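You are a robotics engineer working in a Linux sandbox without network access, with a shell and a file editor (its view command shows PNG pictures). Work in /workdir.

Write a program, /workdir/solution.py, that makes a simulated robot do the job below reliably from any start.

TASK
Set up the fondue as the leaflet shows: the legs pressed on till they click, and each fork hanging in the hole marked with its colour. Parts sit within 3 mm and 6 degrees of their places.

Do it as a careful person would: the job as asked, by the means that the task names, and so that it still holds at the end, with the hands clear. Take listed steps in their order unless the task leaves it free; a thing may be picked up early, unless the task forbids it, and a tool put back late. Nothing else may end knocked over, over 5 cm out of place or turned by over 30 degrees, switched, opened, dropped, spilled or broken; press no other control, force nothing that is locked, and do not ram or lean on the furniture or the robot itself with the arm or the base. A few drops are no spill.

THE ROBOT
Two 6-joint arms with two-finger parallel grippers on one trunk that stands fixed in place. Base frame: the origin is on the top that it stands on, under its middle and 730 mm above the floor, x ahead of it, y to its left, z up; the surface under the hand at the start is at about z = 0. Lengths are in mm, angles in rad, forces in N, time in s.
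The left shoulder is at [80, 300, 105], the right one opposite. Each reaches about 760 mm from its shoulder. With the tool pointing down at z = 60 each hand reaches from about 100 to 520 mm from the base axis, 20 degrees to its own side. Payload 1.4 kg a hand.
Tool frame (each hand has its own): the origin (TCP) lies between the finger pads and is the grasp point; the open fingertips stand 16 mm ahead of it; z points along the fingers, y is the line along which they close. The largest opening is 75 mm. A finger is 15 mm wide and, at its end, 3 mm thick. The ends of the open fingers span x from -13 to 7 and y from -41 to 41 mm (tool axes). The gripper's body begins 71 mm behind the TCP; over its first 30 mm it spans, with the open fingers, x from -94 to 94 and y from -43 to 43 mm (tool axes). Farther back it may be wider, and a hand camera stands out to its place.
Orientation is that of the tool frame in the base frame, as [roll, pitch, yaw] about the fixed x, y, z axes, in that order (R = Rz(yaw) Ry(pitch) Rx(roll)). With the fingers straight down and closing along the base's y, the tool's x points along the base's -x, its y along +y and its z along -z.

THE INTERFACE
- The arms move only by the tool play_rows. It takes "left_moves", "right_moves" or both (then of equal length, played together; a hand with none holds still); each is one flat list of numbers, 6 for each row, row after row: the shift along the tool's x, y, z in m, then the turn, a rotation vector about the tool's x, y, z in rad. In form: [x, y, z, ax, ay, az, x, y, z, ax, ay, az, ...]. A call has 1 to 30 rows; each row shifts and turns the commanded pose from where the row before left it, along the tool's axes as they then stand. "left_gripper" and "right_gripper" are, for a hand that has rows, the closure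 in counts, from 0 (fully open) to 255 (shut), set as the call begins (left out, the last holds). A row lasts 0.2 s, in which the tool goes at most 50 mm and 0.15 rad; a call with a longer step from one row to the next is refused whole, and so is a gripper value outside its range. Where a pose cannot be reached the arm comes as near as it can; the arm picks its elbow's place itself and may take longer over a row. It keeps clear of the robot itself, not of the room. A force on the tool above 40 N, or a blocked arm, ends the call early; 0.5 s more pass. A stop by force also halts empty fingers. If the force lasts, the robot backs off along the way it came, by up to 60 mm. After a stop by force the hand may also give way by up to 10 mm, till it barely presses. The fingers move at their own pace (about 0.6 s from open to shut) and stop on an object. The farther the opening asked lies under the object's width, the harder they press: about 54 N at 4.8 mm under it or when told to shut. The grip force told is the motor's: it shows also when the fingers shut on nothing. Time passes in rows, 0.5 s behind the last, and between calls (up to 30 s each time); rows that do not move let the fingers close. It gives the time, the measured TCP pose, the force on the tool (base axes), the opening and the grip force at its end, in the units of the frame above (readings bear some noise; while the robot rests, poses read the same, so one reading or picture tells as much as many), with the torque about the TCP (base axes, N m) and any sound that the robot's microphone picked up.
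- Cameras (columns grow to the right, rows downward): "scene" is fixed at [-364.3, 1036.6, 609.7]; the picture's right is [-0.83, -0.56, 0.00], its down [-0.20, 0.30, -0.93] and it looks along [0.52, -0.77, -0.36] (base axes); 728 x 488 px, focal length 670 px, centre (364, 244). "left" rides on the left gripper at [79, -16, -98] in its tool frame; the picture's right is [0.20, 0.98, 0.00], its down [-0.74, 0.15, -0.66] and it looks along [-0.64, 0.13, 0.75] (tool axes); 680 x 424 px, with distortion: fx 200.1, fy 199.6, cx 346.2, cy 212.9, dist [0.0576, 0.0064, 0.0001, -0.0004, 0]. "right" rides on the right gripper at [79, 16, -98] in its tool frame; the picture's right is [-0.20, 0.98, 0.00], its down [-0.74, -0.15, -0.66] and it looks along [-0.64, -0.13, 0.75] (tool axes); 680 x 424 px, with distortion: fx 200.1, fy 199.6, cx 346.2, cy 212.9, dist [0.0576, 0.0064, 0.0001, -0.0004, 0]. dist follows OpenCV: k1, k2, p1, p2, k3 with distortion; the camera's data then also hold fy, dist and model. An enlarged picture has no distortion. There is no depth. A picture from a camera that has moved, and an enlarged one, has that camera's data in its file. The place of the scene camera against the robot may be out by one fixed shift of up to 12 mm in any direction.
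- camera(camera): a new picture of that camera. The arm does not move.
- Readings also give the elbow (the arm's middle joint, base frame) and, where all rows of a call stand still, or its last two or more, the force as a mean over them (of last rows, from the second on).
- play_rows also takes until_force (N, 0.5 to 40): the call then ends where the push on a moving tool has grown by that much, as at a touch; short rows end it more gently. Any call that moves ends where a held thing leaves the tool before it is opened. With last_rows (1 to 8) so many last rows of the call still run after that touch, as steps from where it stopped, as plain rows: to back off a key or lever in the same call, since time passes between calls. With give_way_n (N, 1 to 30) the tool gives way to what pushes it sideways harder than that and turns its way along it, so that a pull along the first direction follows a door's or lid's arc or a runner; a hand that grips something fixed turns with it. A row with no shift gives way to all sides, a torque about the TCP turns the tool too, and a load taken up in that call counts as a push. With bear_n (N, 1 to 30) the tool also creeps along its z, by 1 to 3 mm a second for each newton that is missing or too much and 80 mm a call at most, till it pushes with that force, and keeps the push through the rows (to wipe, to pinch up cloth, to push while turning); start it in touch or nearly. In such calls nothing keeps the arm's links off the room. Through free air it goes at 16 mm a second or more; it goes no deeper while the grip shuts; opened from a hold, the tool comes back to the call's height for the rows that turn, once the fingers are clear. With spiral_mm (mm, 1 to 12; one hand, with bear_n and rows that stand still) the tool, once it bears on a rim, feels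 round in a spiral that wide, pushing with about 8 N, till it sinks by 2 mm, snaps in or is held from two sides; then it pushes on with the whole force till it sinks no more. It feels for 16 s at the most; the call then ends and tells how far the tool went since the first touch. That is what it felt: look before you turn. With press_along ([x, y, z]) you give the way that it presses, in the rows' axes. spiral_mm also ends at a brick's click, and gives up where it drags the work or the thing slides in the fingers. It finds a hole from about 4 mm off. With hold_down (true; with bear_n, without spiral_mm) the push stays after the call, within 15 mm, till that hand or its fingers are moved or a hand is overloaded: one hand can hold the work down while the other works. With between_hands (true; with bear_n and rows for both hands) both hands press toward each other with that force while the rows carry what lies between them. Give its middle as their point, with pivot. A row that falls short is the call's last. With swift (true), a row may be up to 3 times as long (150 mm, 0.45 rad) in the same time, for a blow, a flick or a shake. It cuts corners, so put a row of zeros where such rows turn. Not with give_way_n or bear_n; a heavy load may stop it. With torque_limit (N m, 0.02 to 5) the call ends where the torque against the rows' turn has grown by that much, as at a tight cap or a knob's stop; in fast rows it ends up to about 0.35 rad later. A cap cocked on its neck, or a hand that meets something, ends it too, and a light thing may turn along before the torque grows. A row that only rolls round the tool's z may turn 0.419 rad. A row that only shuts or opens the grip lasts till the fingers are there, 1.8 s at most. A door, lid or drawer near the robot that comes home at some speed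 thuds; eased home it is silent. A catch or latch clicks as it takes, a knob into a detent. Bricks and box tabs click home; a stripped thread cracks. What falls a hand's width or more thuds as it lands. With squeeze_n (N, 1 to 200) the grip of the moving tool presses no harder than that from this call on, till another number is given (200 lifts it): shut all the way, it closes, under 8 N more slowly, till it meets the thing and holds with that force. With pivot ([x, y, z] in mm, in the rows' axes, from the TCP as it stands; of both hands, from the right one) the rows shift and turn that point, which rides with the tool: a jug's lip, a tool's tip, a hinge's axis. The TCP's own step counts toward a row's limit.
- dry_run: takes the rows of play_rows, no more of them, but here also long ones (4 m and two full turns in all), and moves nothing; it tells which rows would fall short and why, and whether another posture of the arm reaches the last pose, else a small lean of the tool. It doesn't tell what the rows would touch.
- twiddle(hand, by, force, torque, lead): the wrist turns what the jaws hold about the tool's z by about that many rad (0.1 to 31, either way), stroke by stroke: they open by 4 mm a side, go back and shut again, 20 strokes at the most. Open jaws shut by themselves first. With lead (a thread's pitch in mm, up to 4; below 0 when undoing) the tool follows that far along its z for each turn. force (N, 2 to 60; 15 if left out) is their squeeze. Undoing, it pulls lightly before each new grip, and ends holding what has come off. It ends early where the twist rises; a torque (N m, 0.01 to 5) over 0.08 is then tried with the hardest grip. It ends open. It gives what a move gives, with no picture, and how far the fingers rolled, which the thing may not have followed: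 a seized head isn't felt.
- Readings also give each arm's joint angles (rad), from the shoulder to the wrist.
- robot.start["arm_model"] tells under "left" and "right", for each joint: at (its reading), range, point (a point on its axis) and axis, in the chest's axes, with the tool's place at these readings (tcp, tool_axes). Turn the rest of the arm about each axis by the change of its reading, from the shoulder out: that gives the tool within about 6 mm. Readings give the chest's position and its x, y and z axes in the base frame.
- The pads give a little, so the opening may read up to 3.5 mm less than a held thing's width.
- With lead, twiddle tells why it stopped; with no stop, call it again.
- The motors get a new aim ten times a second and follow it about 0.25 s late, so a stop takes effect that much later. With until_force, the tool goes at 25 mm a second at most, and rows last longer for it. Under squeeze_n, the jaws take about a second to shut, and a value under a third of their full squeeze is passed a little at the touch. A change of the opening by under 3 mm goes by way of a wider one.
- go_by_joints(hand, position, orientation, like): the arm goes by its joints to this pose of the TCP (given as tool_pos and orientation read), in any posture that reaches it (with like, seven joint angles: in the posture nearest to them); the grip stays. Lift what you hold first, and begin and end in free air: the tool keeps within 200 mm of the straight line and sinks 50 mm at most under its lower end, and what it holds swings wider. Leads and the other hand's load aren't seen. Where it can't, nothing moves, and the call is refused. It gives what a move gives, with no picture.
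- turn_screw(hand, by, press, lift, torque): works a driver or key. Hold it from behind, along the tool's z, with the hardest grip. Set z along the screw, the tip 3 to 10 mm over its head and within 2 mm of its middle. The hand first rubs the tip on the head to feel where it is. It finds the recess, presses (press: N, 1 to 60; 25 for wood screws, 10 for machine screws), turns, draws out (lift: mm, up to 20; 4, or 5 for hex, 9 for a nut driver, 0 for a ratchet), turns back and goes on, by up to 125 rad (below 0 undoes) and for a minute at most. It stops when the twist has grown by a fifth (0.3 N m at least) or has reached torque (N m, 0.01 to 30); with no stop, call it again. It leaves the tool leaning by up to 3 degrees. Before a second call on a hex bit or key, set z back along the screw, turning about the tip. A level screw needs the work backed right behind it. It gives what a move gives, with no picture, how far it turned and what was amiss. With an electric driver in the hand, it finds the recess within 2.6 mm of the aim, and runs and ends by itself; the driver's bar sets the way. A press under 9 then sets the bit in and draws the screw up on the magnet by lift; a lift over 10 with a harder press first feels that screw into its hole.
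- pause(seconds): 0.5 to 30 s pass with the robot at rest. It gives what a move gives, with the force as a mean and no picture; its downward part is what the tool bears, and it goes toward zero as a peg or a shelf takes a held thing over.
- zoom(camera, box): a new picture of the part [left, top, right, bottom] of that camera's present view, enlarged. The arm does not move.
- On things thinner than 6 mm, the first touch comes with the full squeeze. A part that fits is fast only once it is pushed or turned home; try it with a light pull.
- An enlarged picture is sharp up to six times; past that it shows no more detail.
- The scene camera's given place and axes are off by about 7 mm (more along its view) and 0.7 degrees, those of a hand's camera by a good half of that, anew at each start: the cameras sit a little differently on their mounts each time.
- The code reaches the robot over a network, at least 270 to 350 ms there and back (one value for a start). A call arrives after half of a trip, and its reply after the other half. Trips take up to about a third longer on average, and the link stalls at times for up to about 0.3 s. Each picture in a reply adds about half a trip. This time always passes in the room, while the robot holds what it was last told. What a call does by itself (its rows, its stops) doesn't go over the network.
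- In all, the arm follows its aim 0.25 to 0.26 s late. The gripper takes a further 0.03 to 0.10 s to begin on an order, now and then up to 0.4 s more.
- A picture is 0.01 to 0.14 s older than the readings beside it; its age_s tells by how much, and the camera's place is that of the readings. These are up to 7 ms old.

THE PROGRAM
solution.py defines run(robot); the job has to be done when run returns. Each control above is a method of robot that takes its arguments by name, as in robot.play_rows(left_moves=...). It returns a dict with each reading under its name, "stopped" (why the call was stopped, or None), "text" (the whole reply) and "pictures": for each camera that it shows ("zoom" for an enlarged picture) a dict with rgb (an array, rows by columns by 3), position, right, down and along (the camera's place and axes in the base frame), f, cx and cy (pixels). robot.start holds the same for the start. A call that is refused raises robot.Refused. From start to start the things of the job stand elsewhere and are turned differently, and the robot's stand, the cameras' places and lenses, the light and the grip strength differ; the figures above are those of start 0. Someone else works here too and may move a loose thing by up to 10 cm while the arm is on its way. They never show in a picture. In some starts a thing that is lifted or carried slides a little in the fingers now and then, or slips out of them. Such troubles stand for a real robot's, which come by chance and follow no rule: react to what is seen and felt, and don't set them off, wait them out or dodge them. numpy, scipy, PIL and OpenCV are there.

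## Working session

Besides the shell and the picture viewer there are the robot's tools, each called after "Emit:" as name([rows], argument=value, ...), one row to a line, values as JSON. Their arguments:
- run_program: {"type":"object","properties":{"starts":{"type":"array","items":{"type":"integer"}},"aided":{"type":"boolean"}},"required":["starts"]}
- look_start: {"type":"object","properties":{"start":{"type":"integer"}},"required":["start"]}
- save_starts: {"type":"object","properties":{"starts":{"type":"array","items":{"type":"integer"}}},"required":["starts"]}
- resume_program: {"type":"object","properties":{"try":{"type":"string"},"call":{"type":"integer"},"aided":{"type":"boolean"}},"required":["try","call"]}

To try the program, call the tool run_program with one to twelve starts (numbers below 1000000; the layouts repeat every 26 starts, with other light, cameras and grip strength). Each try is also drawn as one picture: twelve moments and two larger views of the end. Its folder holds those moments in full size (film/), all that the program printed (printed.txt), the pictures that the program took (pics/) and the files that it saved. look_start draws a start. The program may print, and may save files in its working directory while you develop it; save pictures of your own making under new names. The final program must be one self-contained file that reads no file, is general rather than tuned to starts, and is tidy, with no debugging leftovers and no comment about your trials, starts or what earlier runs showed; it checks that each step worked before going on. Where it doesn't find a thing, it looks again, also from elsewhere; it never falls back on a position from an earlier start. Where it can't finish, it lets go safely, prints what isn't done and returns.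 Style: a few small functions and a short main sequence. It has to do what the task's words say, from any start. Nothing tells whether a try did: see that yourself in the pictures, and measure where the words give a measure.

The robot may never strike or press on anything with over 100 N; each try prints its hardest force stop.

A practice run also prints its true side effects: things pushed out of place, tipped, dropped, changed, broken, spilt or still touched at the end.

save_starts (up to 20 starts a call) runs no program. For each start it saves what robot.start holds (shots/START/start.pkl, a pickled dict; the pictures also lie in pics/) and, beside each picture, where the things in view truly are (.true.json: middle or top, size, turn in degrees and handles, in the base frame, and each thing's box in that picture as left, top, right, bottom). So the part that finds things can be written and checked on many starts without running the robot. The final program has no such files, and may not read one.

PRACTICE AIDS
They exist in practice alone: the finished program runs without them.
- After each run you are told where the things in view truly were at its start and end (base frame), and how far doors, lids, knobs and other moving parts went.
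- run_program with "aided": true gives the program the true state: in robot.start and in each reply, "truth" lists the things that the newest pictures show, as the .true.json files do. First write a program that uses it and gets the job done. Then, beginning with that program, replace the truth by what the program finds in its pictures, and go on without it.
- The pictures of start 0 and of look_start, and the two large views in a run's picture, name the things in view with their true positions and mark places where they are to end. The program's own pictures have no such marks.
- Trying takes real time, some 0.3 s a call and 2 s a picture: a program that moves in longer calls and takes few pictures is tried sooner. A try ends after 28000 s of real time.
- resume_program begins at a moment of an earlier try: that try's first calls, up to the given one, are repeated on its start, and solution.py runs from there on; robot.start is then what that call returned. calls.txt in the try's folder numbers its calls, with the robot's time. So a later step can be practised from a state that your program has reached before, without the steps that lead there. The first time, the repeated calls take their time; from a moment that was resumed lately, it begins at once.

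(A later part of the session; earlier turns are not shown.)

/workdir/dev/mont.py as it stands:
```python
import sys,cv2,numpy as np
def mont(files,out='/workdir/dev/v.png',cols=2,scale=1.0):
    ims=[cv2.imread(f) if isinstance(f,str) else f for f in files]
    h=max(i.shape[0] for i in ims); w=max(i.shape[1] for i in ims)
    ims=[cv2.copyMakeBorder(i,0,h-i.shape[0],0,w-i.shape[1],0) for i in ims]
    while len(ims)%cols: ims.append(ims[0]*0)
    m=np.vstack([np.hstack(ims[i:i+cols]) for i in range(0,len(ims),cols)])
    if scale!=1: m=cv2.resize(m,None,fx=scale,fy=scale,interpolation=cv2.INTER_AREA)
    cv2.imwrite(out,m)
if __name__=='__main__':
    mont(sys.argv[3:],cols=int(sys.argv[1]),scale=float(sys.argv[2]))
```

Emit:
run_program(starts=[104,105,106,107,108,110,111,112,114,118,120,127], aided=true)

```text
start 104: the program ran to its end; ended at 1286 s after 661 calls; force stops 0; side effects: none; picture: runs/028_start104/film.png
truly, at the start (base frame, mm): fondue board middle [270.0, 10.0, 14.0], turned -90.0 degrees; burner cup middle [432.0, -7.0, 10.0], turned 132.0 degrees; tea light middle [227.0, -338.0, 8.0], turned 9.0 degrees; pot ring middle [227.0, 241.0, 18.0], turned -93.0 degrees; fondue pot middle [381.0, -398.0, 35.0], turned -82.0 degrees; fondue fork middle [282.0, -143.0, 89.0], turned -92.0 degrees; fondue fork middle [194.0, -140.0, 89.0], turned -92.0 degrees; fondue fork middle [238.0, -142.0, 89.0], turned -92.0 degrees; fondue leg middle [216.0, 383.0, 53.0], turned -87.0 degrees; fondue leg middle [262.0, 385.0, 53.0], turned -87.0 degrees; fondue leg middle [308.0, 387.0, 53.0], turned -87.0 degrees; fondue leg middle [354.0, 389.0, 53.0], turned -87.0 degrees; peg board middle [285.0, 386.0, 10.0], turned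 3.0 degrees; lamp slat middle [404.0, 490.0, 71.0], turned 0.0 degrees; ring rest middle [227.0, 241.0, 7.0], turned -93.0 degrees; fork holder middle [260.0, -142.0, 43.0], turned -2.0 degrees
truly, at the end (base frame, mm): fondue board middle [270.0, 10.0, 14.0], turned -90.0 degrees; burner cup middle [269.0, 9.0, 21.0], turned 151.0 degrees; pot ring middle [270.0, 10.0, 90.0], turned -91.0 degrees; fondue pot middle [299.0, -17.0, 114.0], turned -45.0 degrees; fondue fork middle [269.0, -71.0, 96.0], turned -90.0 degrees; fondue fork middle [351.0, 9.0, 96.0], turned -90.0 degrees; fondue fork middle [271.0, 91.0, 96.0], turned -68.0 degrees; fondue fork middle [188.0, 11.0, 96.0], turned -93.0 degrees; fondue leg middle [221.0, -38.0, 57.0], turned -173.0 degrees; fondue leg middle [317.0, -38.0, 57.0], turned -158.0 degrees; light bulb middle [245.0, 505.0, 43.0], turned -90.0 degrees; lamp slat middle [404.0, 490.0, 71.0], turned 0.0 degrees; lamp slat middle [404.0, 528.0, 71.0], turned 0.0 degrees; lamp slat middle [404.0, 566.0, 71.0], turned 0.0 degrees; bulb block middle [245.0, 505.0, 11.0], turned -90.0 degrees; lamp slat middle [404.0, 604.0, 71.0], turned 0.0 degrees
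green fork: something is in the way
The fondue is set up.
real 1613s cpu 130s

start 105: the program ran to its end; ended at 2193 s after 1116 calls; force stops 0; side effects: none; picture: runs/028_start105/film.png
truly, at the start (base frame, mm): fondue board middle [295.0, 105.0, 14.0], turned -91.0 degrees; burner cup middle [26.0, -124.0, 10.0], turned -97.0 degrees; tea light middle [348.0, -249.0, 8.0], turned 155.0 degrees; pot ring middle [348.0, 336.0, 18.0], turned -95.0 degrees; fondue pot middle [509.0, -251.0, 35.0], turned -40.0 degrees; fondue fork middle [206.0, -67.0, 89.0], turned -98.0 degrees; fondue fork middle [119.0, -55.0, 89.0], turned -98.0 degrees; fondue fork middle [250.0, -72.0, 89.0], turned -98.0 degrees; fondue fork middle [163.0, -61.0, 89.0], turned -98.0 degrees; fondue leg middle [155.0, 484.0, 53.0], turned -85.0 degrees; fondue leg middle [247.0, 491.0, 53.0], turned -85.0 degrees; fondue leg middle [293.0, 495.0, 53.0], turned -85.0 degrees; ring rest middle [348.0, 336.0, 7.0], turned -95.0 degrees; sample sign middle [390.0, -495.0, 20.0], turned -90.0 degrees; leaflet middle [607.0, 133.0, 133.0], turned -95.0 degrees; peg board middle [224.0, 489.0, 10.0], turned 5.0 degrees
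truly, at the end (base frame, mm): fondue board middle [295.0, 104.0, 14.0], turned -91.0 degrees; burner cup middle [296.0, 103.0, 21.0], turned -29.0 degrees; pot ring middle [296.0, 105.0, 90.0], turned -91.0 degrees; fondue pot middle [326.0, 77.0, 114.0], turned -45.0 degrees; fondue fork middle [205.0, -66.0, 89.0], turned -98.0 degrees; fondue fork middle [378.0, 103.0, 96.0], turned -108.0 degrees; fondue fork middle [297.0, 185.0, 96.0], turned -91.0 degrees; fondue fork middle [215.0, 106.0, 96.0], turned -96.0 degrees; fondue leg middle [247.0, 57.0, 57.0], turned -136.0 degrees; fondue leg middle [343.0, 55.0, 57.0], turned -127.0 degrees; light bulb middle [245.0, 605.0, 43.0], turned -90.0 degrees; peg board middle [224.0, 489.0, 10.0], turned 4.0 degrees; lamp slat middle [404.0, 590.0, 71.0], turned 0.0 degrees; long trivet bar middle [170.0, -485.0, 9.0], turned 0.0 degrees; sample sign middle [390.0, -495.0, 20.0], turned -90.0 degrees; medium trivet bar middle [170.0, -440.0, 9.0], turned 0.0 degrees
leg: it does not go into its seat
blue fork: it does not go into its seat
blue fork: it does not go into its seat
blue fork: it does not go into its seat
blue fork: it does not go into its seat
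green fork: the board is not where it was
yellow fork: it does not go into its seat
yellow fork: it does not go into its seat
yellow fork: it does not go into its seat
yellow fork: it does not go into its seat
yellow fork: it does not go into its seat
yellow fork: it does not come in line
yellow fork: it does not go into its seat
yellow fork: it does not go into its seat
yellow fork: it does not go into its seat
yellow fork: it does not go into its seat
yellow fork: it does not go into its seat
yellow fork: it does not go into its seat
Not done: yellow fork, red fork
real 2873s cpu 199s

start 106: the program ran to its end; ended at 1293 s after 669 calls; force stops 0; side effects: none; picture: runs/028_start106/film.png
truly, at the start (base frame, mm): fondue board middle [263.0, 61.0, 14.0], turned -89.0 degrees; burner cup middle [414.0, -1.0, 10.0], turned 27.0 degrees; tea light middle [129.0, -239.0, 8.0], turned -79.0 degrees; pot ring middle [297.0, 282.0, 18.0], turned -93.0 degrees; fondue pot middle [362.0, -289.0, 35.0], turned 130.0 degrees; fondue fork middle [329.0, -111.0, 89.0], turned -88.0 degrees; fondue fork middle [241.0, -115.0, 89.0], turned -88.0 degrees; fondue fork middle [373.0, -110.0, 89.0], turned -88.0 degrees; fondue fork middle [285.0, -113.0, 89.0], turned -88.0 degrees; fondue leg middle [145.0, 429.0, 53.0], turned -85.0 degrees; fondue leg middle [191.0, 433.0, 53.0], turned -85.0 degrees; fondue leg middle [236.0, 437.0, 53.0], turned -85.0 degrees; fondue leg middle [282.0, 441.0, 53.0], turned -85.0 degrees; ring rest middle [297.0, 282.0, 7.0], turned -93.0 degrees; fork holder middle [307.0, -112.0, 43.0], turned 2.0 degrees; lamp slat middle [404.0, 540.0, 71.0], turned 0.0 degrees
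truly, at the end (base frame, mm): fondue board middle [263.0, 61.0, 14.0], turned -89.0 degrees; burner cup middle [263.0, 60.0, 21.0], turned 10.0 degrees; pot ring middle [263.0, 61.0, 90.0], turned -90.0 degrees; fondue pot middle [291.0, 35.0, 114.0], turned -45.0 degrees; fondue fork middle [263.0, -19.0, 96.0], turned -91.0 degrees; fondue fork middle [344.0, 61.0, 96.0], turned -89.0 degrees; fondue fork middle [263.0, 143.0, 96.0], turned -67.0 degrees; fondue fork middle [182.0, 61.0, 96.0], turned -91.0 degrees; fondue leg middle [311.0, 13.0, 57.0], turned -151.0 degrees; light bulb middle [245.0, 555.0, 43.0], turned -90.0 degrees; lamp slat middle [404.0, 540.0, 71.0], turned 0.0 degrees; lamp slat middle [404.0, 578.0, 71.0], turned 0.0 degrees; bulb block middle [245.0, 555.0, 11.0], turned -90.0 degrees; peg board middle [213.0, 435.0, 10.0], turned 5.0 degrees; medium trivet bar middle [170.0, -490.0, 9.0], turned 0.0 degrees; lamp slat middle [404.0, 616.0, 71.0], turned 0.0 degrees
yellow fork: it does not go into its seat
The fondue is set up.
real 1628s cpu 131s

start 107: the program ran to its end; ended at 1345 s after 691 calls; force stops 0; side effects: none; picture: runs/028_start107/film.png
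truly, at the start (base frame, mm): fondue board middle [277.0, 97.0, 14.0], turned -90.0 degrees; burner cup middle [34.0, -124.0, 10.0], turned 99.0 degrees; tea light middle [144.0, -230.0, 8.0], turned 124.0 degrees; pot ring middle [248.0, 325.0, 18.0], turned -88.0 degrees; fondue pot middle [354.0, -194.0, 35.0], turned -1.0 degrees; fondue fork middle [319.0, -52.0, 89.0], turned -89.0 degrees; fondue fork middle [231.0, -54.0, 89.0], turned -89.0 degrees; fondue fork middle [363.0, -51.0, 89.0], turned -89.0 degrees; fondue fork middle [275.0, -53.0, 89.0], turned -89.0 degrees; fondue leg middle [116.0, 480.0, 53.0], turned -88.0 degrees; fondue leg middle [162.0, 482.0, 53.0], turned -88.0 degrees; fondue leg middle [208.0, 484.0, 53.0], turned -88.0 degrees; fondue leg middle [254.0, 485.0, 53.0], turned -88.0 degrees; ring rest middle [248.0, 325.0, 7.0], turned -88.0 degrees; sample sign middle [390.0, -495.0, 20.0], turned -90.0 degrees; fork holder middle [297.0, -52.0, 43.0], turned 1.0 degrees
truly, at the end (base frame, mm): fondue board middle [277.0, 97.0, 14.0], turned -90.0 degrees; pot ring middle [277.0, 98.0, 90.0], turned -91.0 degrees; fondue pot middle [307.0, 72.0, 114.0], turned -45.0 degrees; fondue fork middle [276.0, 17.0, 96.0], turned -89.0 degrees; fondue fork middle [359.0, 96.0, 96.0], turned -91.0 degrees; fondue fork middle [279.0, 179.0, 96.0], turned -90.0 degrees; fondue fork middle [197.0, 99.0, 96.0], turned -92.0 degrees; fondue leg middle [229.0, 49.0, 57.0], turned -128.0 degrees; fondue leg middle [325.0, 49.0, 57.0], turned -120.0 degrees; light bulb middle [245.0, 605.0, 43.0], turned -90.0 degrees; lamp slat middle [404.0, 590.0, 71.0], turned 0.0 degrees; peg board middle [184.0, 483.0, 10.0], turned 2.0 degrees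; long trivet bar middle [170.0, -485.0, 9.0], turned 0.0 degrees; lamp slat middle [404.0, 628.0, 71.0], turned 0.0 degrees; sample sign middle [390.0, -495.0, 20.0], turned -90.0 degrees; medium trivet bar middle [170.0, -530.0, 9.0], turned 0.0 degrees
ring: it does not go into its seat
red fork: it does not go into its seat
The fondue is set up.
real 1731s cpu 147s

start 108: the program ran to its end; ended at 2116 s after 1058 calls; force stops 0; side effects: none; picture: runs/028_start108/film.png
truly, at the start (base frame, mm): fondue board middle [270.0, 110.0, 14.0], turned -90.0 degrees; burner cup middle [133.0, -150.0, 10.0], turned -104.0 degrees; tea light middle [297.0, -188.0, 8.0], turned 138.0 degrees; pot ring middle [262.0, 334.0, 18.0], turned -83.0 degrees; fondue pot middle [430.0, -227.0, 35.0], turned 99.0 degrees; fondue fork middle [312.0, -40.0, 89.0], turned -90.0 degrees; fondue fork middle [224.0, -40.0, 89.0], turned -90.0 degrees; fondue fork middle [356.0, -40.0, 89.0], turned -90.0 degrees; fondue fork middle [268.0, -40.0, 89.0], turned -90.0 degrees; fondue leg middle [225.0, 522.0, 53.0], turned -98.0 degrees; fondue leg middle [271.0, 516.0, 53.0], turned -98.0 degrees; fondue leg middle [316.0, 510.0, 53.0], turned -98.0 degrees; fondue leg middle [362.0, 504.0, 53.0], turned -98.0 degrees; ring rest middle [262.0, 334.0, 7.0], turned -83.0 degrees; leaflet middle [588.0, 181.0, 133.0], turned -103.0 degrees; sample sign middle [390.0, -495.0, 20.0], turned -90.0 degrees
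truly, at the end (base frame, mm): fondue board middle [270.0, 110.0, 14.0], turned -90.0 degrees; pot ring middle [270.0, 111.0, 90.0], turned -91.0 degrees; fondue pot middle [300.0, 84.0, 114.0], turned -45.0 degrees; fondue fork middle [269.0, 30.0, 96.0], turned -89.0 degrees; fondue fork middle [352.0, 109.0, 96.0], turned -102.0 degrees; fondue fork middle [272.0, 191.0, 96.0], turned -90.0 degrees; fondue fork middle [189.0, 111.0, 96.0], turned -91.0 degrees; fondue leg middle [222.0, 159.0, 57.0], turned -129.0 degrees; fondue leg middle [222.0, 62.0, 57.0], turned -144.0 degrees; fondue leg middle [318.0, 62.0, 57.0], turned -150.0 degrees; light bulb middle [245.0, 605.0, 43.0], turned -90.0 degrees; peg board middle [294.0, 513.0, 10.0], turned -8.0 degrees; lamp slat middle [404.0, 590.0, 71.0], turned 0.0 degrees; sample sign middle [390.0, -495.0, 20.0], turned -90.0 degrees; long trivet bar middle [170.0, -485.0, 9.0], turned 0.0 degrees; medium trivet bar middle [170.0, -440.0, 9.0], turned 0.0 degrees
pot: it is not where it was
yellow fork: the board is not where it was
yellow fork: it does not go into its seat
yellow fork: it does not go into its seat
yellow fork: it does not go into its seat
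yellow fork: it does not go into its seat
yellow fork: it does not go into its seat
yellow fork: it does not go into its seat
yellow fork: it does not go into its seat
yellow fork: it does not go into its seat
yellow fork: it does not go into its seat
The fondue is set up.
real 2653s cpu 192s

start 110: the program ran to its end; ended at 1850 s after 1000 calls; force stops 0; side effects: none; picture: runs/028_start110/film.png
truly, at the start (base frame, mm): fondue board middle [227.0, 114.0, 14.0], turned -92.0 degrees; burner cup middle [417.0, 45.0, 10.0], turned 104.0 degrees; tea light middle [31.0, -177.0, 8.0], turned -160.0 degrees; pot ring middle [257.0, 348.0, 18.0], turned -91.0 degrees; fondue pot middle [386.0, -206.0, 35.0], turned -21.0 degrees; fondue fork middle [319.0, -54.0, 89.0], turned -88.0 degrees; fondue fork middle [231.0, -57.0, 89.0], turned -88.0 degrees; fondue fork middle [363.0, -52.0, 89.0], turned -88.0 degrees; fondue fork middle [275.0, -55.0, 89.0], turned -88.0 degrees; fondue leg middle [247.0, 521.0, 53.0], turned -89.0 degrees; fondue leg middle [293.0, 522.0, 53.0], turned -89.0 degrees; fondue leg middle [339.0, 523.0, 53.0], turned -89.0 degrees; fondue leg middle [385.0, 524.0, 53.0], turned -89.0 degrees; ring rest middle [257.0, 348.0, 7.0], turned -91.0 degrees; sample sign middle [390.0, -495.0, 20.0], turned -90.0 degrees; leaflet middle [601.0, 162.0, 133.0], turned -91.0 degrees
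truly, at the end (base frame, mm): fondue board middle [227.0, 114.0, 14.0], turned -92.0 degrees; burner cup middle [228.0, 113.0, 21.0], turned 84.0 degrees; pot ring middle [228.0, 113.0, 90.0], turned -92.0 degrees; fondue pot middle [257.0, 85.0, 114.0], turned -46.0 degrees; fondue fork middle [225.0, 32.0, 96.0], turned -94.0 degrees; fondue fork middle [309.0, 110.0, 96.0], turned -53.0 degrees; fondue fork middle [231.0, 194.0, 96.0], turned -92.0 degrees; fondue leg middle [277.0, 160.0, 57.0], turned -131.0 degrees; fondue leg middle [181.0, 164.0, 57.0], turned -150.0 degrees; fondue leg middle [177.0, 68.0, 57.0], turned -153.0 degrees; fondue leg middle [273.0, 64.0, 57.0], turned -152.0 degrees; light bulb middle [245.0, 605.0, 43.0], turned -90.0 degrees; lamp slat middle [404.0, 590.0, 71.0], turned 0.0 degrees; peg board middle [316.0, 522.0, 10.0], turned 1.0 degrees; lamp slat middle [404.0, 628.0, 71.0], turned 0.0 degrees; sample sign middle [390.0, -495.0, 20.0], turned -90.0 degrees
tea light: something is in the way
leg: it does not go into its seat
yellow fork: it does not go into its seat
yellow fork: it does not go into its seat
yellow fork: it does not go into its seat
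yellow fork: it does not go into its seat
yellow fork: it does not go into its seat
yellow fork: it does not go into its seat
yellow fork: it does not go into its seat
yellow fork: it does not go into its seat
yellow fork: it does not go into its seat
The fondue is set up.
real 2215s cpu 180s

start 111: the program ran to its end; ended at 1878 s after 990 calls; force stops 0; side effects: none; picture: runs/028_start111/film.png
truly, at the start (base frame, mm): fondue board middle [254.0, 106.0, 14.0], turned -83.0 degrees; burner cup middle [44.0, -170.0, 10.0], turned -73.0 degrees; tea light middle [183.0, -153.0, 8.0], turned -40.0 degrees; pot ring middle [270.0, 341.0, 18.0], turned -86.0 degrees; fondue pot middle [385.0, -276.0, 35.0], turned -7.0 degrees; fondue fork middle [353.0, -72.0, 89.0], turned -91.0 degrees; fondue fork middle [265.0, -70.0, 89.0], turned -91.0 degrees; fondue fork middle [397.0, -72.0, 89.0], turned -91.0 degrees; fondue fork middle [309.0, -71.0, 89.0], turned -91.0 degrees; fondue leg middle [231.0, 502.0, 53.0], turned -90.0 degrees; fondue leg middle [277.0, 502.0, 53.0], turned -90.0 degrees; fondue leg middle [323.0, 502.0, 53.0], turned -90.0 degrees; fondue leg middle [369.0, 502.0, 53.0], turned -90.0 degrees; leaflet middle [552.0, 226.0, 133.0], turned -91.0 degrees; ring rest middle [270.0, 341.0, 7.0], turned -86.0 degrees; sample sign middle [390.0, -495.0, 20.0], turned -90.0 degrees
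truly, at the end (base frame, mm): fondue board middle [254.0, 106.0, 14.0], turned -83.0 degrees; pot ring middle [255.0, 106.0, 90.0], turned -84.0 degrees; fondue pot middle [288.0, 82.0, 114.0], turned -38.0 degrees; fondue fork middle [264.0, 26.0, 96.0], turned -86.0 degrees; fondue fork middle [336.0, 115.0, 96.0], turned 136.0 degrees; fondue fork middle [246.0, 186.0, 96.0], turned -84.0 degrees; fondue fork middle [174.0, 97.0, 96.0], turned -86.0 degrees; fondue leg middle [296.0, 159.0, 57.0], turned -124.0 degrees; fondue leg middle [201.0, 148.0, 57.0], turned -140.0 degrees; fondue leg middle [212.0, 53.0, 57.0], turned -159.0 degrees; fondue leg middle [307.0, 64.0, 57.0], turned -144.0 degrees; light bulb middle [245.0, 605.0, 43.0], turned -90.0 degrees; lamp slat middle [404.0, 590.0, 71.0], turned 0.0 degrees; peg board middle [300.0, 502.0, 10.0], turned 0.0 degrees; sample sign middle [390.0, -495.0, 20.0], turned -90.0 degrees; long trivet bar middle [170.0, -485.0, 9.0], turned 0.0 degrees
leg: it does not go into its seat
yellow fork: the board is not where it was
yellow fork: it does not come in line
yellow fork: it does not go into its seat
yellow fork: it does not go into its seat
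red fork: it does not go into its seat
red fork: it does not go into its seat
The fondue is set up.
real 2419s cpu 181s

start 112: the program ran to its end; ended at 1751 s after 939 calls; force stops 0; side effects: none; picture: runs/028_start112/film.png
truly, at the start (base frame, mm): fondue board middle [270.0, 110.0, 14.0], turned -90.0 degrees; burner cup middle [230.0, -128.0, 10.0], turned -72.0 degrees; tea light middle [110.0, -110.0, 8.0], turned -22.0 degrees; pot ring middle [315.0, 331.0, 18.0], turned -86.0 degrees; fondue pot middle [379.0, -247.0, 35.0], turned 0.0 degrees; fondue fork middle [300.0, -44.0, 89.0], turned -93.0 degrees; fondue fork middle [212.0, -38.0, 89.0], turned -93.0 degrees; fondue fork middle [344.0, -46.0, 89.0], turned -93.0 degrees; fondue fork middle [256.0, -41.0, 89.0], turned -93.0 degrees; fondue leg middle [237.0, 515.0, 53.0], turned -88.0 degrees; fondue leg middle [283.0, 517.0, 53.0], turned -88.0 degrees; fondue leg middle [329.0, 519.0, 53.0], turned -88.0 degrees; fondue leg middle [375.0, 521.0, 53.0], turned -88.0 degrees; ring rest middle [315.0, 331.0, 7.0], turned -86.0 degrees; sample sign middle [390.0, -495.0, 20.0], turned -90.0 degrees; peg board middle [306.0, 518.0, 10.0], turned 2.0 degrees
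truly, at the end (base frame, mm): fondue board middle [270.0, 110.0, 14.0], turned -90.0 degrees; pot ring middle [270.0, 111.0, 90.0], turned -90.0 degrees; fondue pot middle [300.0, 85.0, 114.0], turned -45.0 degrees; fondue fork middle [300.0, -44.0, 89.0], turned -93.0 degrees; fondue fork middle [351.0, 110.0, 96.0], turned -85.0 degrees; fondue fork middle [188.0, 111.0, 96.0], turned -90.0 degrees; fondue leg middle [222.0, 158.0, 57.0], turned -139.0 degrees; fondue leg middle [222.0, 62.0, 57.0], turned -128.0 degrees; fondue leg middle [318.0, 62.0, 57.0], turned -151.0 degrees; light bulb middle [245.0, 605.0, 43.0], turned -90.0 degrees; peg board middle [305.0, 517.0, 10.0], turned 2.0 degrees; lamp slat middle [404.0, 590.0, 71.0], turned 0.0 degrees; long trivet bar middle [170.0, -485.0, 9.0], turned 0.0 degrees; lamp slat middle [404.0, 628.0, 71.0], turned 0.0 degrees; sample sign middle [390.0, -495.0, 20.0], turned -90.0 degrees; medium trivet bar middle [170.0, -530.0, 9.0], turned 0.0 degrees
cup: something is in the way
leg: it does not go into its seat
pot: it is not where it was
green fork: it does not go into its seat
yellow fork: it does not go into its seat
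yellow fork: it does not go into its seat
yellow fork: it does not go into its seat
yellow fork: it does not go into its seat
yellow fork: it does not go into its seat
yellow fork: it does not go into its seat
yellow fork: it does not go into its seat
yellow fork: it does not go into its seat
yellow fork: it does not go into its seat
yellow fork: it does not go into its seat
yellow fork: it does not go into its seat
Not done: yellow fork, red fork
real 2231s cpu 176s

start 114: the program ran to its end; ended at 1499 s after 766 calls; force stops 0; side effects: none; picture: runs/028_start114/film.png
truly, at the start (base frame, mm): fondue board middle [270.0, 110.0, 14.0], turned -90.0 degrees; burner cup middle [134.0, -38.0, 10.0], turned -68.0 degrees; tea light middle [285.0, -328.0, 8.0], turned -152.0 degrees; pot ring middle [243.0, 339.0, 18.0], turned -86.0 degrees; fondue pot middle [338.0, -163.0, 35.0], turned 169.0 degrees; fondue fork middle [312.0, -40.0, 89.0], turned -90.0 degrees; fondue fork middle [224.0, -40.0, 89.0], turned -90.0 degrees; fondue fork middle [356.0, -40.0, 89.0], turned -90.0 degrees; fondue fork middle [268.0, -40.0, 89.0], turned -90.0 degrees; fondue leg middle [136.0, 510.0, 53.0], turned -91.0 degrees; fondue leg middle [182.0, 509.0, 53.0], turned -91.0 degrees; fondue leg middle [228.0, 508.0, 53.0], turned -91.0 degrees; fondue leg middle [274.0, 506.0, 53.0], turned -91.0 degrees; leaflet middle [566.0, 198.0, 133.0], turned -109.0 degrees; ring rest middle [243.0, 339.0, 7.0], turned -86.0 degrees; sample sign middle [390.0, -495.0, 20.0], turned -90.0 degrees
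truly, at the end (base frame, mm): fondue board middle [270.0, 110.0, 14.0], turned -90.0 degrees; pot ring middle [270.0, 111.0, 90.0], turned -90.0 degrees; fondue pot middle [300.0, 84.0, 114.0], turned -45.0 degrees; fondue fork middle [270.0, 30.0, 96.0], turned -91.0 degrees; fondue fork middle [352.0, 110.0, 96.0], turned -90.0 degrees; fondue fork middle [190.0, 111.0, 96.0], turned -90.0 degrees; fondue leg middle [222.0, 62.0, 57.0], turned -145.0 degrees; fondue leg middle [318.0, 62.0, 57.0], turned -143.0 degrees; light bulb middle [245.0, 605.0, 43.0], turned -90.0 degrees; lamp slat middle [404.0, 590.0, 71.0], turned 0.0 degrees; sample sign middle [390.0, -495.0, 20.0], turned -90.0 degrees; peg board middle [205.0, 508.0, 10.0], turned -1.0 degrees; long trivet bar middle [170.0, -485.0, 9.0], turned 0.0 degrees; medium trivet bar middle [170.0, -440.0, 9.0], turned 0.0 degrees; medium trivet bar middle [170.0, -530.0, 9.0], turned 0.0 degrees; lamp slat middle [404.0, 628.0, 71.0], turned 0.0 degrees
red fork: it does not go into its seat
red fork: it does not go into its seat
red fork: it does not go into its seat
red fork: it does not go into its seat
The fondue is set up.
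real 1919s cpu 164s

start 118: the program ran to its end; ended at 1401 s after 728 calls; force stops 0; side effects: none; picture: runs/028_start118/film.png
truly, at the start (base frame, mm): fondue board middle [282.0, -491.0, 14.0], turned -87.0 degrees; burner cup middle [98.0, -831.0, 10.0], turned -37.0 degrees; tea light middle [175.0, -825.0, 8.0], turned -127.0 degrees; pot ring middle [370.0, -266.0, 18.0], turned -95.0 degrees; fondue pot middle [357.0, -811.0, 35.0], turned 149.0 degrees; fondue fork middle [310.0, -650.0, 89.0], turned -88.0 degrees; fondue fork middle [222.0, -654.0, 89.0], turned -88.0 degrees; fondue fork middle [353.0, -649.0, 89.0], turned -88.0 degrees; fondue fork middle [266.0, -652.0, 89.0], turned -88.0 degrees; fondue leg middle [195.0, -89.0, 53.0], turned -86.0 degrees; fondue leg middle [241.0, -86.0, 53.0], turned -86.0 degrees; fondue leg middle [287.0, -83.0, 53.0], turned -86.0 degrees; fondue leg middle [333.0, -79.0, 53.0], turned -86.0 degrees; ring rest middle [370.0, -266.0, 7.0], turned -95.0 degrees; lamp slat middle [404.0, 180.0, 71.0], turned 0.0 degrees; lamp slat middle [404.0, 142.0, 71.0], turned 0.0 degrees
truly, at the end (base frame, mm): fondue board middle [282.0, -490.0, 14.0], turned -87.0 degrees; pot ring middle [282.0, -490.0, 90.0], turned -87.0 degrees; fondue pot middle [312.0, -515.0, 114.0], turned -43.0 degrees; fondue fork middle [287.0, -570.0, 96.0], turned -87.0 degrees; fondue fork middle [363.0, -485.0, 96.0], turned -86.0 degrees; fondue fork middle [277.0, -408.0, 96.0], turned -85.0 degrees; fondue fork middle [201.0, -493.0, 96.0], turned -88.0 degrees; fondue leg middle [328.0, -440.0, 57.0], turned -126.0 degrees; fondue leg middle [237.0, -541.0, 57.0], turned -146.0 degrees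; fondue leg middle [333.0, -536.0, 57.0], turned -140.0 degrees; fork holder middle [288.0, -651.0, 43.0], turned 2.0 degrees; ring rest middle [370.0, -266.0, 7.0], turned -95.0 degrees; leaflet middle [599.0, 370.0, 133.0], turned -90.0 degrees; lamp slat middle [404.0, 180.0, 71.0], turned 0.0 degrees; leaflet middle [609.0, -427.0, 133.0], turned -84.0 degrees; lamp slat middle [404.0, 142.0, 71.0], turned 0.0 degrees
yellow fork: it does not go into its seat
The fondue is set up.
real 1733s cpu 141s

start 120: the program ran to its end; ended at 1873 s after 975 calls; force stops 0; side effects: none; picture: runs/028_start120/film.png
truly, at the start (base frame, mm): fondue board middle [288.0, 112.0, 14.0], turned -89.0 degrees; burner cup middle [113.0, -95.0, 10.0], turned 69.0 degrees; tea light middle [180.0, -269.0, 8.0], turned -11.0 degrees; pot ring middle [283.0, 332.0, 18.0], turned -94.0 degrees; fondue pot middle [403.0, -225.0, 35.0], turned 94.0 degrees; fondue fork middle [304.0, -39.0, 89.0], turned -90.0 degrees; fondue fork middle [216.0, -39.0, 89.0], turned -90.0 degrees; fondue fork middle [348.0, -39.0, 89.0], turned -90.0 degrees; fondue fork middle [260.0, -39.0, 89.0], turned -90.0 degrees; fondue leg middle [259.0, 476.0, 53.0], turned -79.0 degrees; fondue leg middle [304.0, 485.0, 53.0], turned -79.0 degrees; fondue leg middle [349.0, 493.0, 53.0], turned -79.0 degrees; fondue leg middle [395.0, 502.0, 53.0], turned -79.0 degrees; light bulb middle [245.0, 605.0, 43.0], turned -90.0 degrees; bulb block middle [245.0, 605.0, 11.0], turned -90.0 degrees; locking plate middle [235.0, 725.0, 9.0], turned -90.0 degrees
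truly, at the end (base frame, mm): fondue board middle [287.0, 111.0, 14.0], turned -89.0 degrees; pot ring middle [287.0, 111.0, 90.0], turned -90.0 degrees; fondue pot middle [317.0, 84.0, 114.0], turned -45.0 degrees; fondue fork middle [304.0, -38.0, 89.0], turned -91.0 degrees; fondue fork middle [216.0, -38.0, 89.0], turned -119.0 degrees; fondue fork middle [287.0, 192.0, 96.0], turned -89.0 degrees; fondue fork middle [206.0, 111.0, 96.0], turned -90.0 degrees; fondue leg middle [335.0, 160.0, 57.0], turned -129.0 degrees; fondue leg middle [238.0, 159.0, 57.0], turned -145.0 degrees; fondue leg middle [239.0, 63.0, 57.0], turned -126.0 degrees; light bulb middle [245.0, 605.0, 43.0], turned -90.0 degrees; peg board middle [326.0, 489.0, 10.0], turned 11.0 degrees; lamp slat middle [404.0, 590.0, 71.0], turned 0.0 degrees; sample sign middle [390.0, -495.0, 20.0], turned -90.0 degrees; long trivet bar middle [170.0, -485.0, 9.0], turned 0.0 degrees; medium trivet bar middle [170.0, -440.0, 9.0], turned 0.0 degrees
pot: the arm cannot get there
pot: a pose is out of reach
pot: a pose is out of reach
pot: a pose is out of reach
yellow fork: the board is not where it was
yellow fork: it does not go into its seat
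yellow fork: it does not go into its seat
yellow fork: it does not go into its seat
yellow fork: it does not go into its seat
yellow fork: it does not go into its seat
yellow fork: it does not go into its seat
yellow fork: it does not go into its seat
yellow fork: it does not go into its seat
yellow fork: it does not go into its seat
yellow fork: it does not go into its seat
yellow fork: it does not go into its seat
Not done: yellow fork, red fork
real 2485s cpu 166s

start 127: the program ran to its end; ended at 1426 s after 739 calls; force stops 0; side effects: none; picture: runs/028_start127/film.png
truly, at the start (base frame, mm): fondue board middle [281.0, -197.0, 14.0], turned -92.0 degrees; burner cup middle [224.0, -474.0, 10.0], turned 158.0 degrees; tea light middle [209.0, -617.0, 8.0], turned -148.0 degrees; pot ring middle [282.0, 33.0, 18.0], turned -88.0 degrees; fondue pot middle [377.0, -535.0, 35.0], turned -91.0 degrees; fondue fork middle [374.0, -364.0, 89.0], turned -78.0 degrees; fondue fork middle [288.0, -382.0, 89.0], turned -78.0 degrees; fondue fork middle [417.0, -354.0, 89.0], turned -78.0 degrees; fondue fork middle [331.0, -373.0, 89.0], turned -78.0 degrees; fondue leg middle [184.0, 179.0, 53.0], turned -77.0 degrees; fondue leg middle [229.0, 189.0, 53.0], turned -77.0 degrees; fondue leg middle [274.0, 199.0, 53.0], turned -77.0 degrees; fondue leg middle [319.0, 209.0, 53.0], turned -77.0 degrees; lamp slat middle [404.0, 290.0, 71.0], turned 0.0 degrees; lamp slat middle [404.0, 328.0, 71.0], turned 0.0 degrees; lamp slat middle [404.0, 366.0, 71.0], turned 0.0 degrees
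truly, at the end (base frame, mm): fondue board middle [280.0, -198.0, 14.0], turned -92.0 degrees; pot ring middle [281.0, -197.0, 90.0], turned -92.0 degrees; fondue pot middle [310.0, -226.0, 114.0], turned -47.0 degrees; fondue fork middle [278.0, -278.0, 96.0], turned -102.0 degrees; fondue fork middle [363.0, -200.0, 96.0], turned -4.0 degrees; fondue fork middle [285.0, -116.0, 96.0], turned -95.0 degrees; fondue fork middle [200.0, -194.0, 96.0], turned -93.0 degrees; fondue leg middle [230.0, -244.0, 57.0], turned -142.0 degrees; fondue leg middle [326.0, -247.0, 57.0], turned -132.0 degrees; lamp slat middle [404.0, 480.0, 71.0], turned 0.0 degrees; lamp slat middle [404.0, 442.0, 71.0], turned 0.0 degrees; lamp slat middle [404.0, 404.0, 71.0], turned 0.0 degrees; lamp slat middle [404.0, 366.0, 71.0], turned 0.0 degrees; locking plate middle [235.0, 425.0, 9.0], turned -90.0 degrees; light bulb middle [245.0, 305.0, 43.0], turned -90.0 degrees; fork holder middle [353.0, -368.0, 43.0], turned 12.0 degrees
leg: it does not go into its seat
red fork: it does not go into its seat
red fork: it does not go into its seat
The fondue is set up.
real 1834s cpu 145s
```

```bash
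cd /workdir/dev; for s in 120 112; do echo ==== $s; awk '/#### job 10/,0' ../runs/028_start$s/debug.txt | grep -v 'route\|settle' | cut -c1-110 | awk '/sees yellow/{print a3; print} /sees board/{print b; b=""; print} /fit.*fork/{a3=a2;a2=a1;a1=$0} /fit.*(ring|pot|board|leg|blue|green)/{if(!seen[$3 $4]++) b=b "\n" $0} !/fit|sees/{print}' | grep -v '^$' | head -48; done
```

```text
==== 120
#### job 10 call 645 t 1207.1
== yellow fork
 grip left (8, 41) cost 4.38 h138
 at grasp [ 0.1 -0.5 -0.2  0.  -0.1  0.1]
 opening 13.0
   fit 681 c663 yellow fork OK n79 s0.97 u1 [0.  0.  0.1 0.  0.  0.1 0.4] 4.1px/mm
  sees yellow fork [38, 34, 31] 
   fit 684 c668 yellow fork OK n78 s0.99 u1 [-0.1 -0.2 -0.  -0.1  0.   0.4  0.6] 4.6px/mm
  sees yellow fork [39, 34, 31] 
   fit 687 c669 ring OK n29 s0.96 u4 [-0.9 -1.7  0.1 -0.1  0.1 -0.4 -0.3] 1.4px/mm
   fit 688 c669 pot BAD n101 s0.14 u0 [0. 0. 0. 0. 0. 0. 0.] 1.4px/mm
  sees board [-19, -21] 
TROUBLE the board is not where it was
== yellow fork
spot board [275.5 110.7  -0.3] 0 ++
   fit 691 c680 yellow fork OK n78 s0.96 u1 [-0.6  0.7  0.3  0.3  0.4  0.2 -0.1] 3.9px/mm
  sees yellow fork [37, 32, 31] 
   fit 694 c685 yellow fork OK n78 s0.97 u2 [ 0.2 -0.3 -0.2 -0.2 -0.1 -0.1  0.5] 4.6px/mm
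  sees yellow fork [38, 34, 29] 
   fit 697 c686 ring OK n28 s0.90 u2 [ 0.6 -3.   0.3  1.2  0.2  0.1 -0.3] 1.2px/mm
   fit 698 c686 pot OK n107 s0.92 u21 [ 3.9  0.2 -2.8 -3.   1.3 -0.1  0.1] 1.3px/mm
  sees board [61, 55] 
 hover [-4.   2.3 91.6 -0.2 -3.3 -0.1]
   fit 701 c691 yellow fork OK n78 s0.99 u1 [ 0.1 -0.2 -0.1 -0.1 -0.1  0.3  0.5] 4.6px/mm
  sees yellow fork [39, 33, 31] 
   fit 704 c692 ring OK n30 s1.00 u3 [-1.2 -0.4  0.  -0.   0.1 -0.2  0.1] 1.4px/mm
   fit 705 c692 pot OK n107 s0.92 u3 [ 0.5  0.  -0.4 -0.2 -0.   0.1  0.2] 1.4px/mm
  sees board [65, 56] 
 hover [ 1.9  1.8 76.4 -0.2 -0.6  0.3]
   fit 708 c697 yellow fork OK n77 s0.97 u1 [ 0.  -0.1 -0.  -0.1 -0.   1.2  0.5] 4.6px/mm
  sees yellow fork [37, 33, 30] 
   fit 711 c698 ring OK n34 s0.97 u0 [-0.   0.2  0.1 -0.1 -0.   0.   0.1] 1.5px/mm
   fit 712 c698 pot OK n110 s0.91 u1 [ 0.1  0.1 -0.2 -0.1 -0.1 -0.   0.2] 1.5px/mm
  sees board [66, 57] 
 hover [ 1.5  0.2 76.5 -0.1 -0.4  1.1]
   fit 715 c703 yellow fork OK n78 s0.99 u1 [ 0.  -0.1 -0.  -0.1 -0.   0.6  0.5] 4.7px/mm
  sees yellow fork [39, 33, 31] 
   fit 718 c704 ring OK n36 s1.00 u1 [-0.2 -0.2  0.1 -0.1 -0.  -0.   0.2] 1.5px/mm
   fit 719 c704 pot OK n112 s0.90 u3 [ 0.3  0.1 -0.3 -0.1  0.   0.1  0.3] 1.5px/mm
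  sees board [69, 60] 
 hover [ 2.3  1.3 76.5 -0.2 -0.5  0.4]
   fit 722 c708 yellow fork OK n78 s0.97 u1 [ 0.  -0.  -0.  -0.  -0.  -0.5  0.5] 4.7px/mm
  sees yellow fork [38, 34, 31] 
   fit 725 c709 ring OK n35 s0.88 u1 [-0.5  0.1 -0.  -0.   0.  -0.   0.1] 1.6px/mm
   fit 726 c709 pot OK n115 s0.92 u1 [ 0.1  0.  -0.1 -0.  -0.   0.1  0.2] 1.6px/mm
  sees board [68, 63] 
 hover [ 1.5  0.7 76.5 -0.2 -0.4 -0.5]
 down to 66 [ 2.3  0.  75.6 -0.9 -1.6 -0.2] F [0.9 0.3 6.9]
==== 112
#### job 10 call 647 t 1200.4
== yellow fork
 grip left (8, 40) cost 4.31 h138
 at grasp [ 0.1  1.6 -0.3 -0.1 -0.   0.1]
 opening 12.8
   fit 775 c665 yellow fork OK n78 s0.99 u1 [-0.5  0.1  0.4  0.   0.2  0.2  0.2] 4.0px/mm
  sees yellow fork [39, 34, 29] 
   fit 778 c670 yellow fork OK n78 s0.97 u1 [ 0.3  0.1 -0.1  0.1 -0.1  0.3  0.3] 4.5px/mm
  sees yellow fork [38, 34, 28] 
   fit 781 c671 ring OK n41 s0.89 u0 [-0.2 -0.4 -0.  -0.   0.  -0.1 -0.2] 1.6px/mm
   fit 782 c671 pot BAD n146 s0.40 u2 [ 0.5  0.1 -0.6 -0.   0.1 -0.   0.1] 1.8px/mm
  sees board [13, 11] 
 hover [ 0.2 -0.2 86.2  0.1 -0.4  0.4]
   fit 785 c676 yellow fork OK n78 s0.97 u0 [ 0.2 -0.  -0.1  0.  -0.   0.3  0.3] 4.6px/mm
  sees yellow fork [38, 33, 32] 
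   fit 788 c677 ring OK n43 s0.82 u0 [-0.  -0.2 -0.1  0.   0.  -0.  -0.2] 1.7px/mm
   fit 789 c677 pot OK n155 s0.44 u1 [ 0.4  0.  -0.3 -0.   0.   0.   0.1] 1.9px/mm
  sees board [19, 35] SLID
 hover [-2.4  0.5 78.3 -0.2 -0.3 -1.9]
   fit 792 c679 yellow fork OK n79 s0.97 u0 [ 0.  -0.1 -0.  -0.  -0.   0.5  0.4] 4.6px/mm
  sees yellow fork [38, 33, 31] 
   fit 795 c680 ring OK n44 s0.81 u0 [-0.2  0.1 -0.   0.   0.   0.  -0. ] 1.7px/mm
   fit 796 c680 pot OK n154 s0.54 u4 [ 0.1  0.3 -0.6 -0.1  0.1 -0.1 -0.1] 1.9px/mm
  sees board [34, 31] 
 hover [-0.5  0.7 76.2 -0.   0.   0.7]
   fit 799 c683 yellow fork OK n78 s0.99 u1 [ 0.1 -0.1 -0.  -0.  -0.   0.4  0.4] 4.6px/mm
  sees yellow fork [39, 34, 30] 
   fit 802 c684 ring OK n45 s0.85 u1 [-0.2 -0.3  0.  -0.  -0.  -0.1  0. ] 1.7px/mm
   fit 803 c684 pot OK n157 s0.56 u1 [ 0.1  0.1 -0.1 -0.1  0.   0.  -0. ] 1.9px/mm
  sees board [40, 34] 
 hover [-1.1  0.1 75.3  0.2  0.   0.5]
   fit 806 c686 yellow fork OK n78 s0.99 u0 [ 0.  -0.  -0.   0.  -0.   0.4  0.4] 4.6px/mm
  sees yellow fork [39, 34, 29] 
   fit 809 c687 ring OK n46 s0.78 u0 [-0.2  0.1 -0.  -0.   0.   0.   0.1] 1.7px/mm
   fit 810 c687 pot OK n157 s0.57 u2 [ 0.1  0.2 -0.2 -0.1  0.  -0.  -0. ] 1.9px/mm
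  sees board [39, 36] 
 hover [ 0.4 -0.9 74.2 -0.  -0.   0.5]
 down to 66 [ 5.2  1.3 73.7 -1.  -1.6 -0.1] F [-1.2  1.5  2.3]
TROUBLE it does not go into its seat
== yellow fork
   fit 813 c691 yellow fork OK n78 s1.00 u1 [-0.7  1.   0.5  0.5  0.3  0.3  0.2] 4.0px/mm
  sees yellow fork [40, 36, 32] 
   fit 816 c695 yellow fork OK n78 s0.97 u0 [ 0.  -0.1 -0.1 -0.  -0.  -0.8  0.2] 4.5px/mm
  sees yellow fork [38, 33, 30] 
   fit 819 c696 ring OK n50 s0.81 u0 [-0.2  0.3 -0.   0.   0.   0.   0.1] 1.7px/mm
   fit 820 c696 pot OK n149 s0.70 u5 [-0.2  0.5 -0.5 -0.1  0.1 -0.2 -0.1] 1.8px/mm
  sees board [59, 49] 
 hover [ 0.4 -0.7 85.4  0.   0.1 -0.6]
```

```bash
cd /workdir/dev; python3 - <<'E'
from mont import mont
mont(['../runs/028_start120/fits/%d.jpg'%i for i in (687,688)]+['../runs/028_start112/fits/%d.jpg'%i for i in (781,782)],cols=2,scale=1)
E
grep -h -A1 '^== .* fork' ../runs/028*/debug.txt | grep -B1 ' grip' | grep -v '^--' | paste - - | sort | cut -c1-70 | grep 'yellow\|red' | column -c 200
```

```text
bash: column: command not found
```

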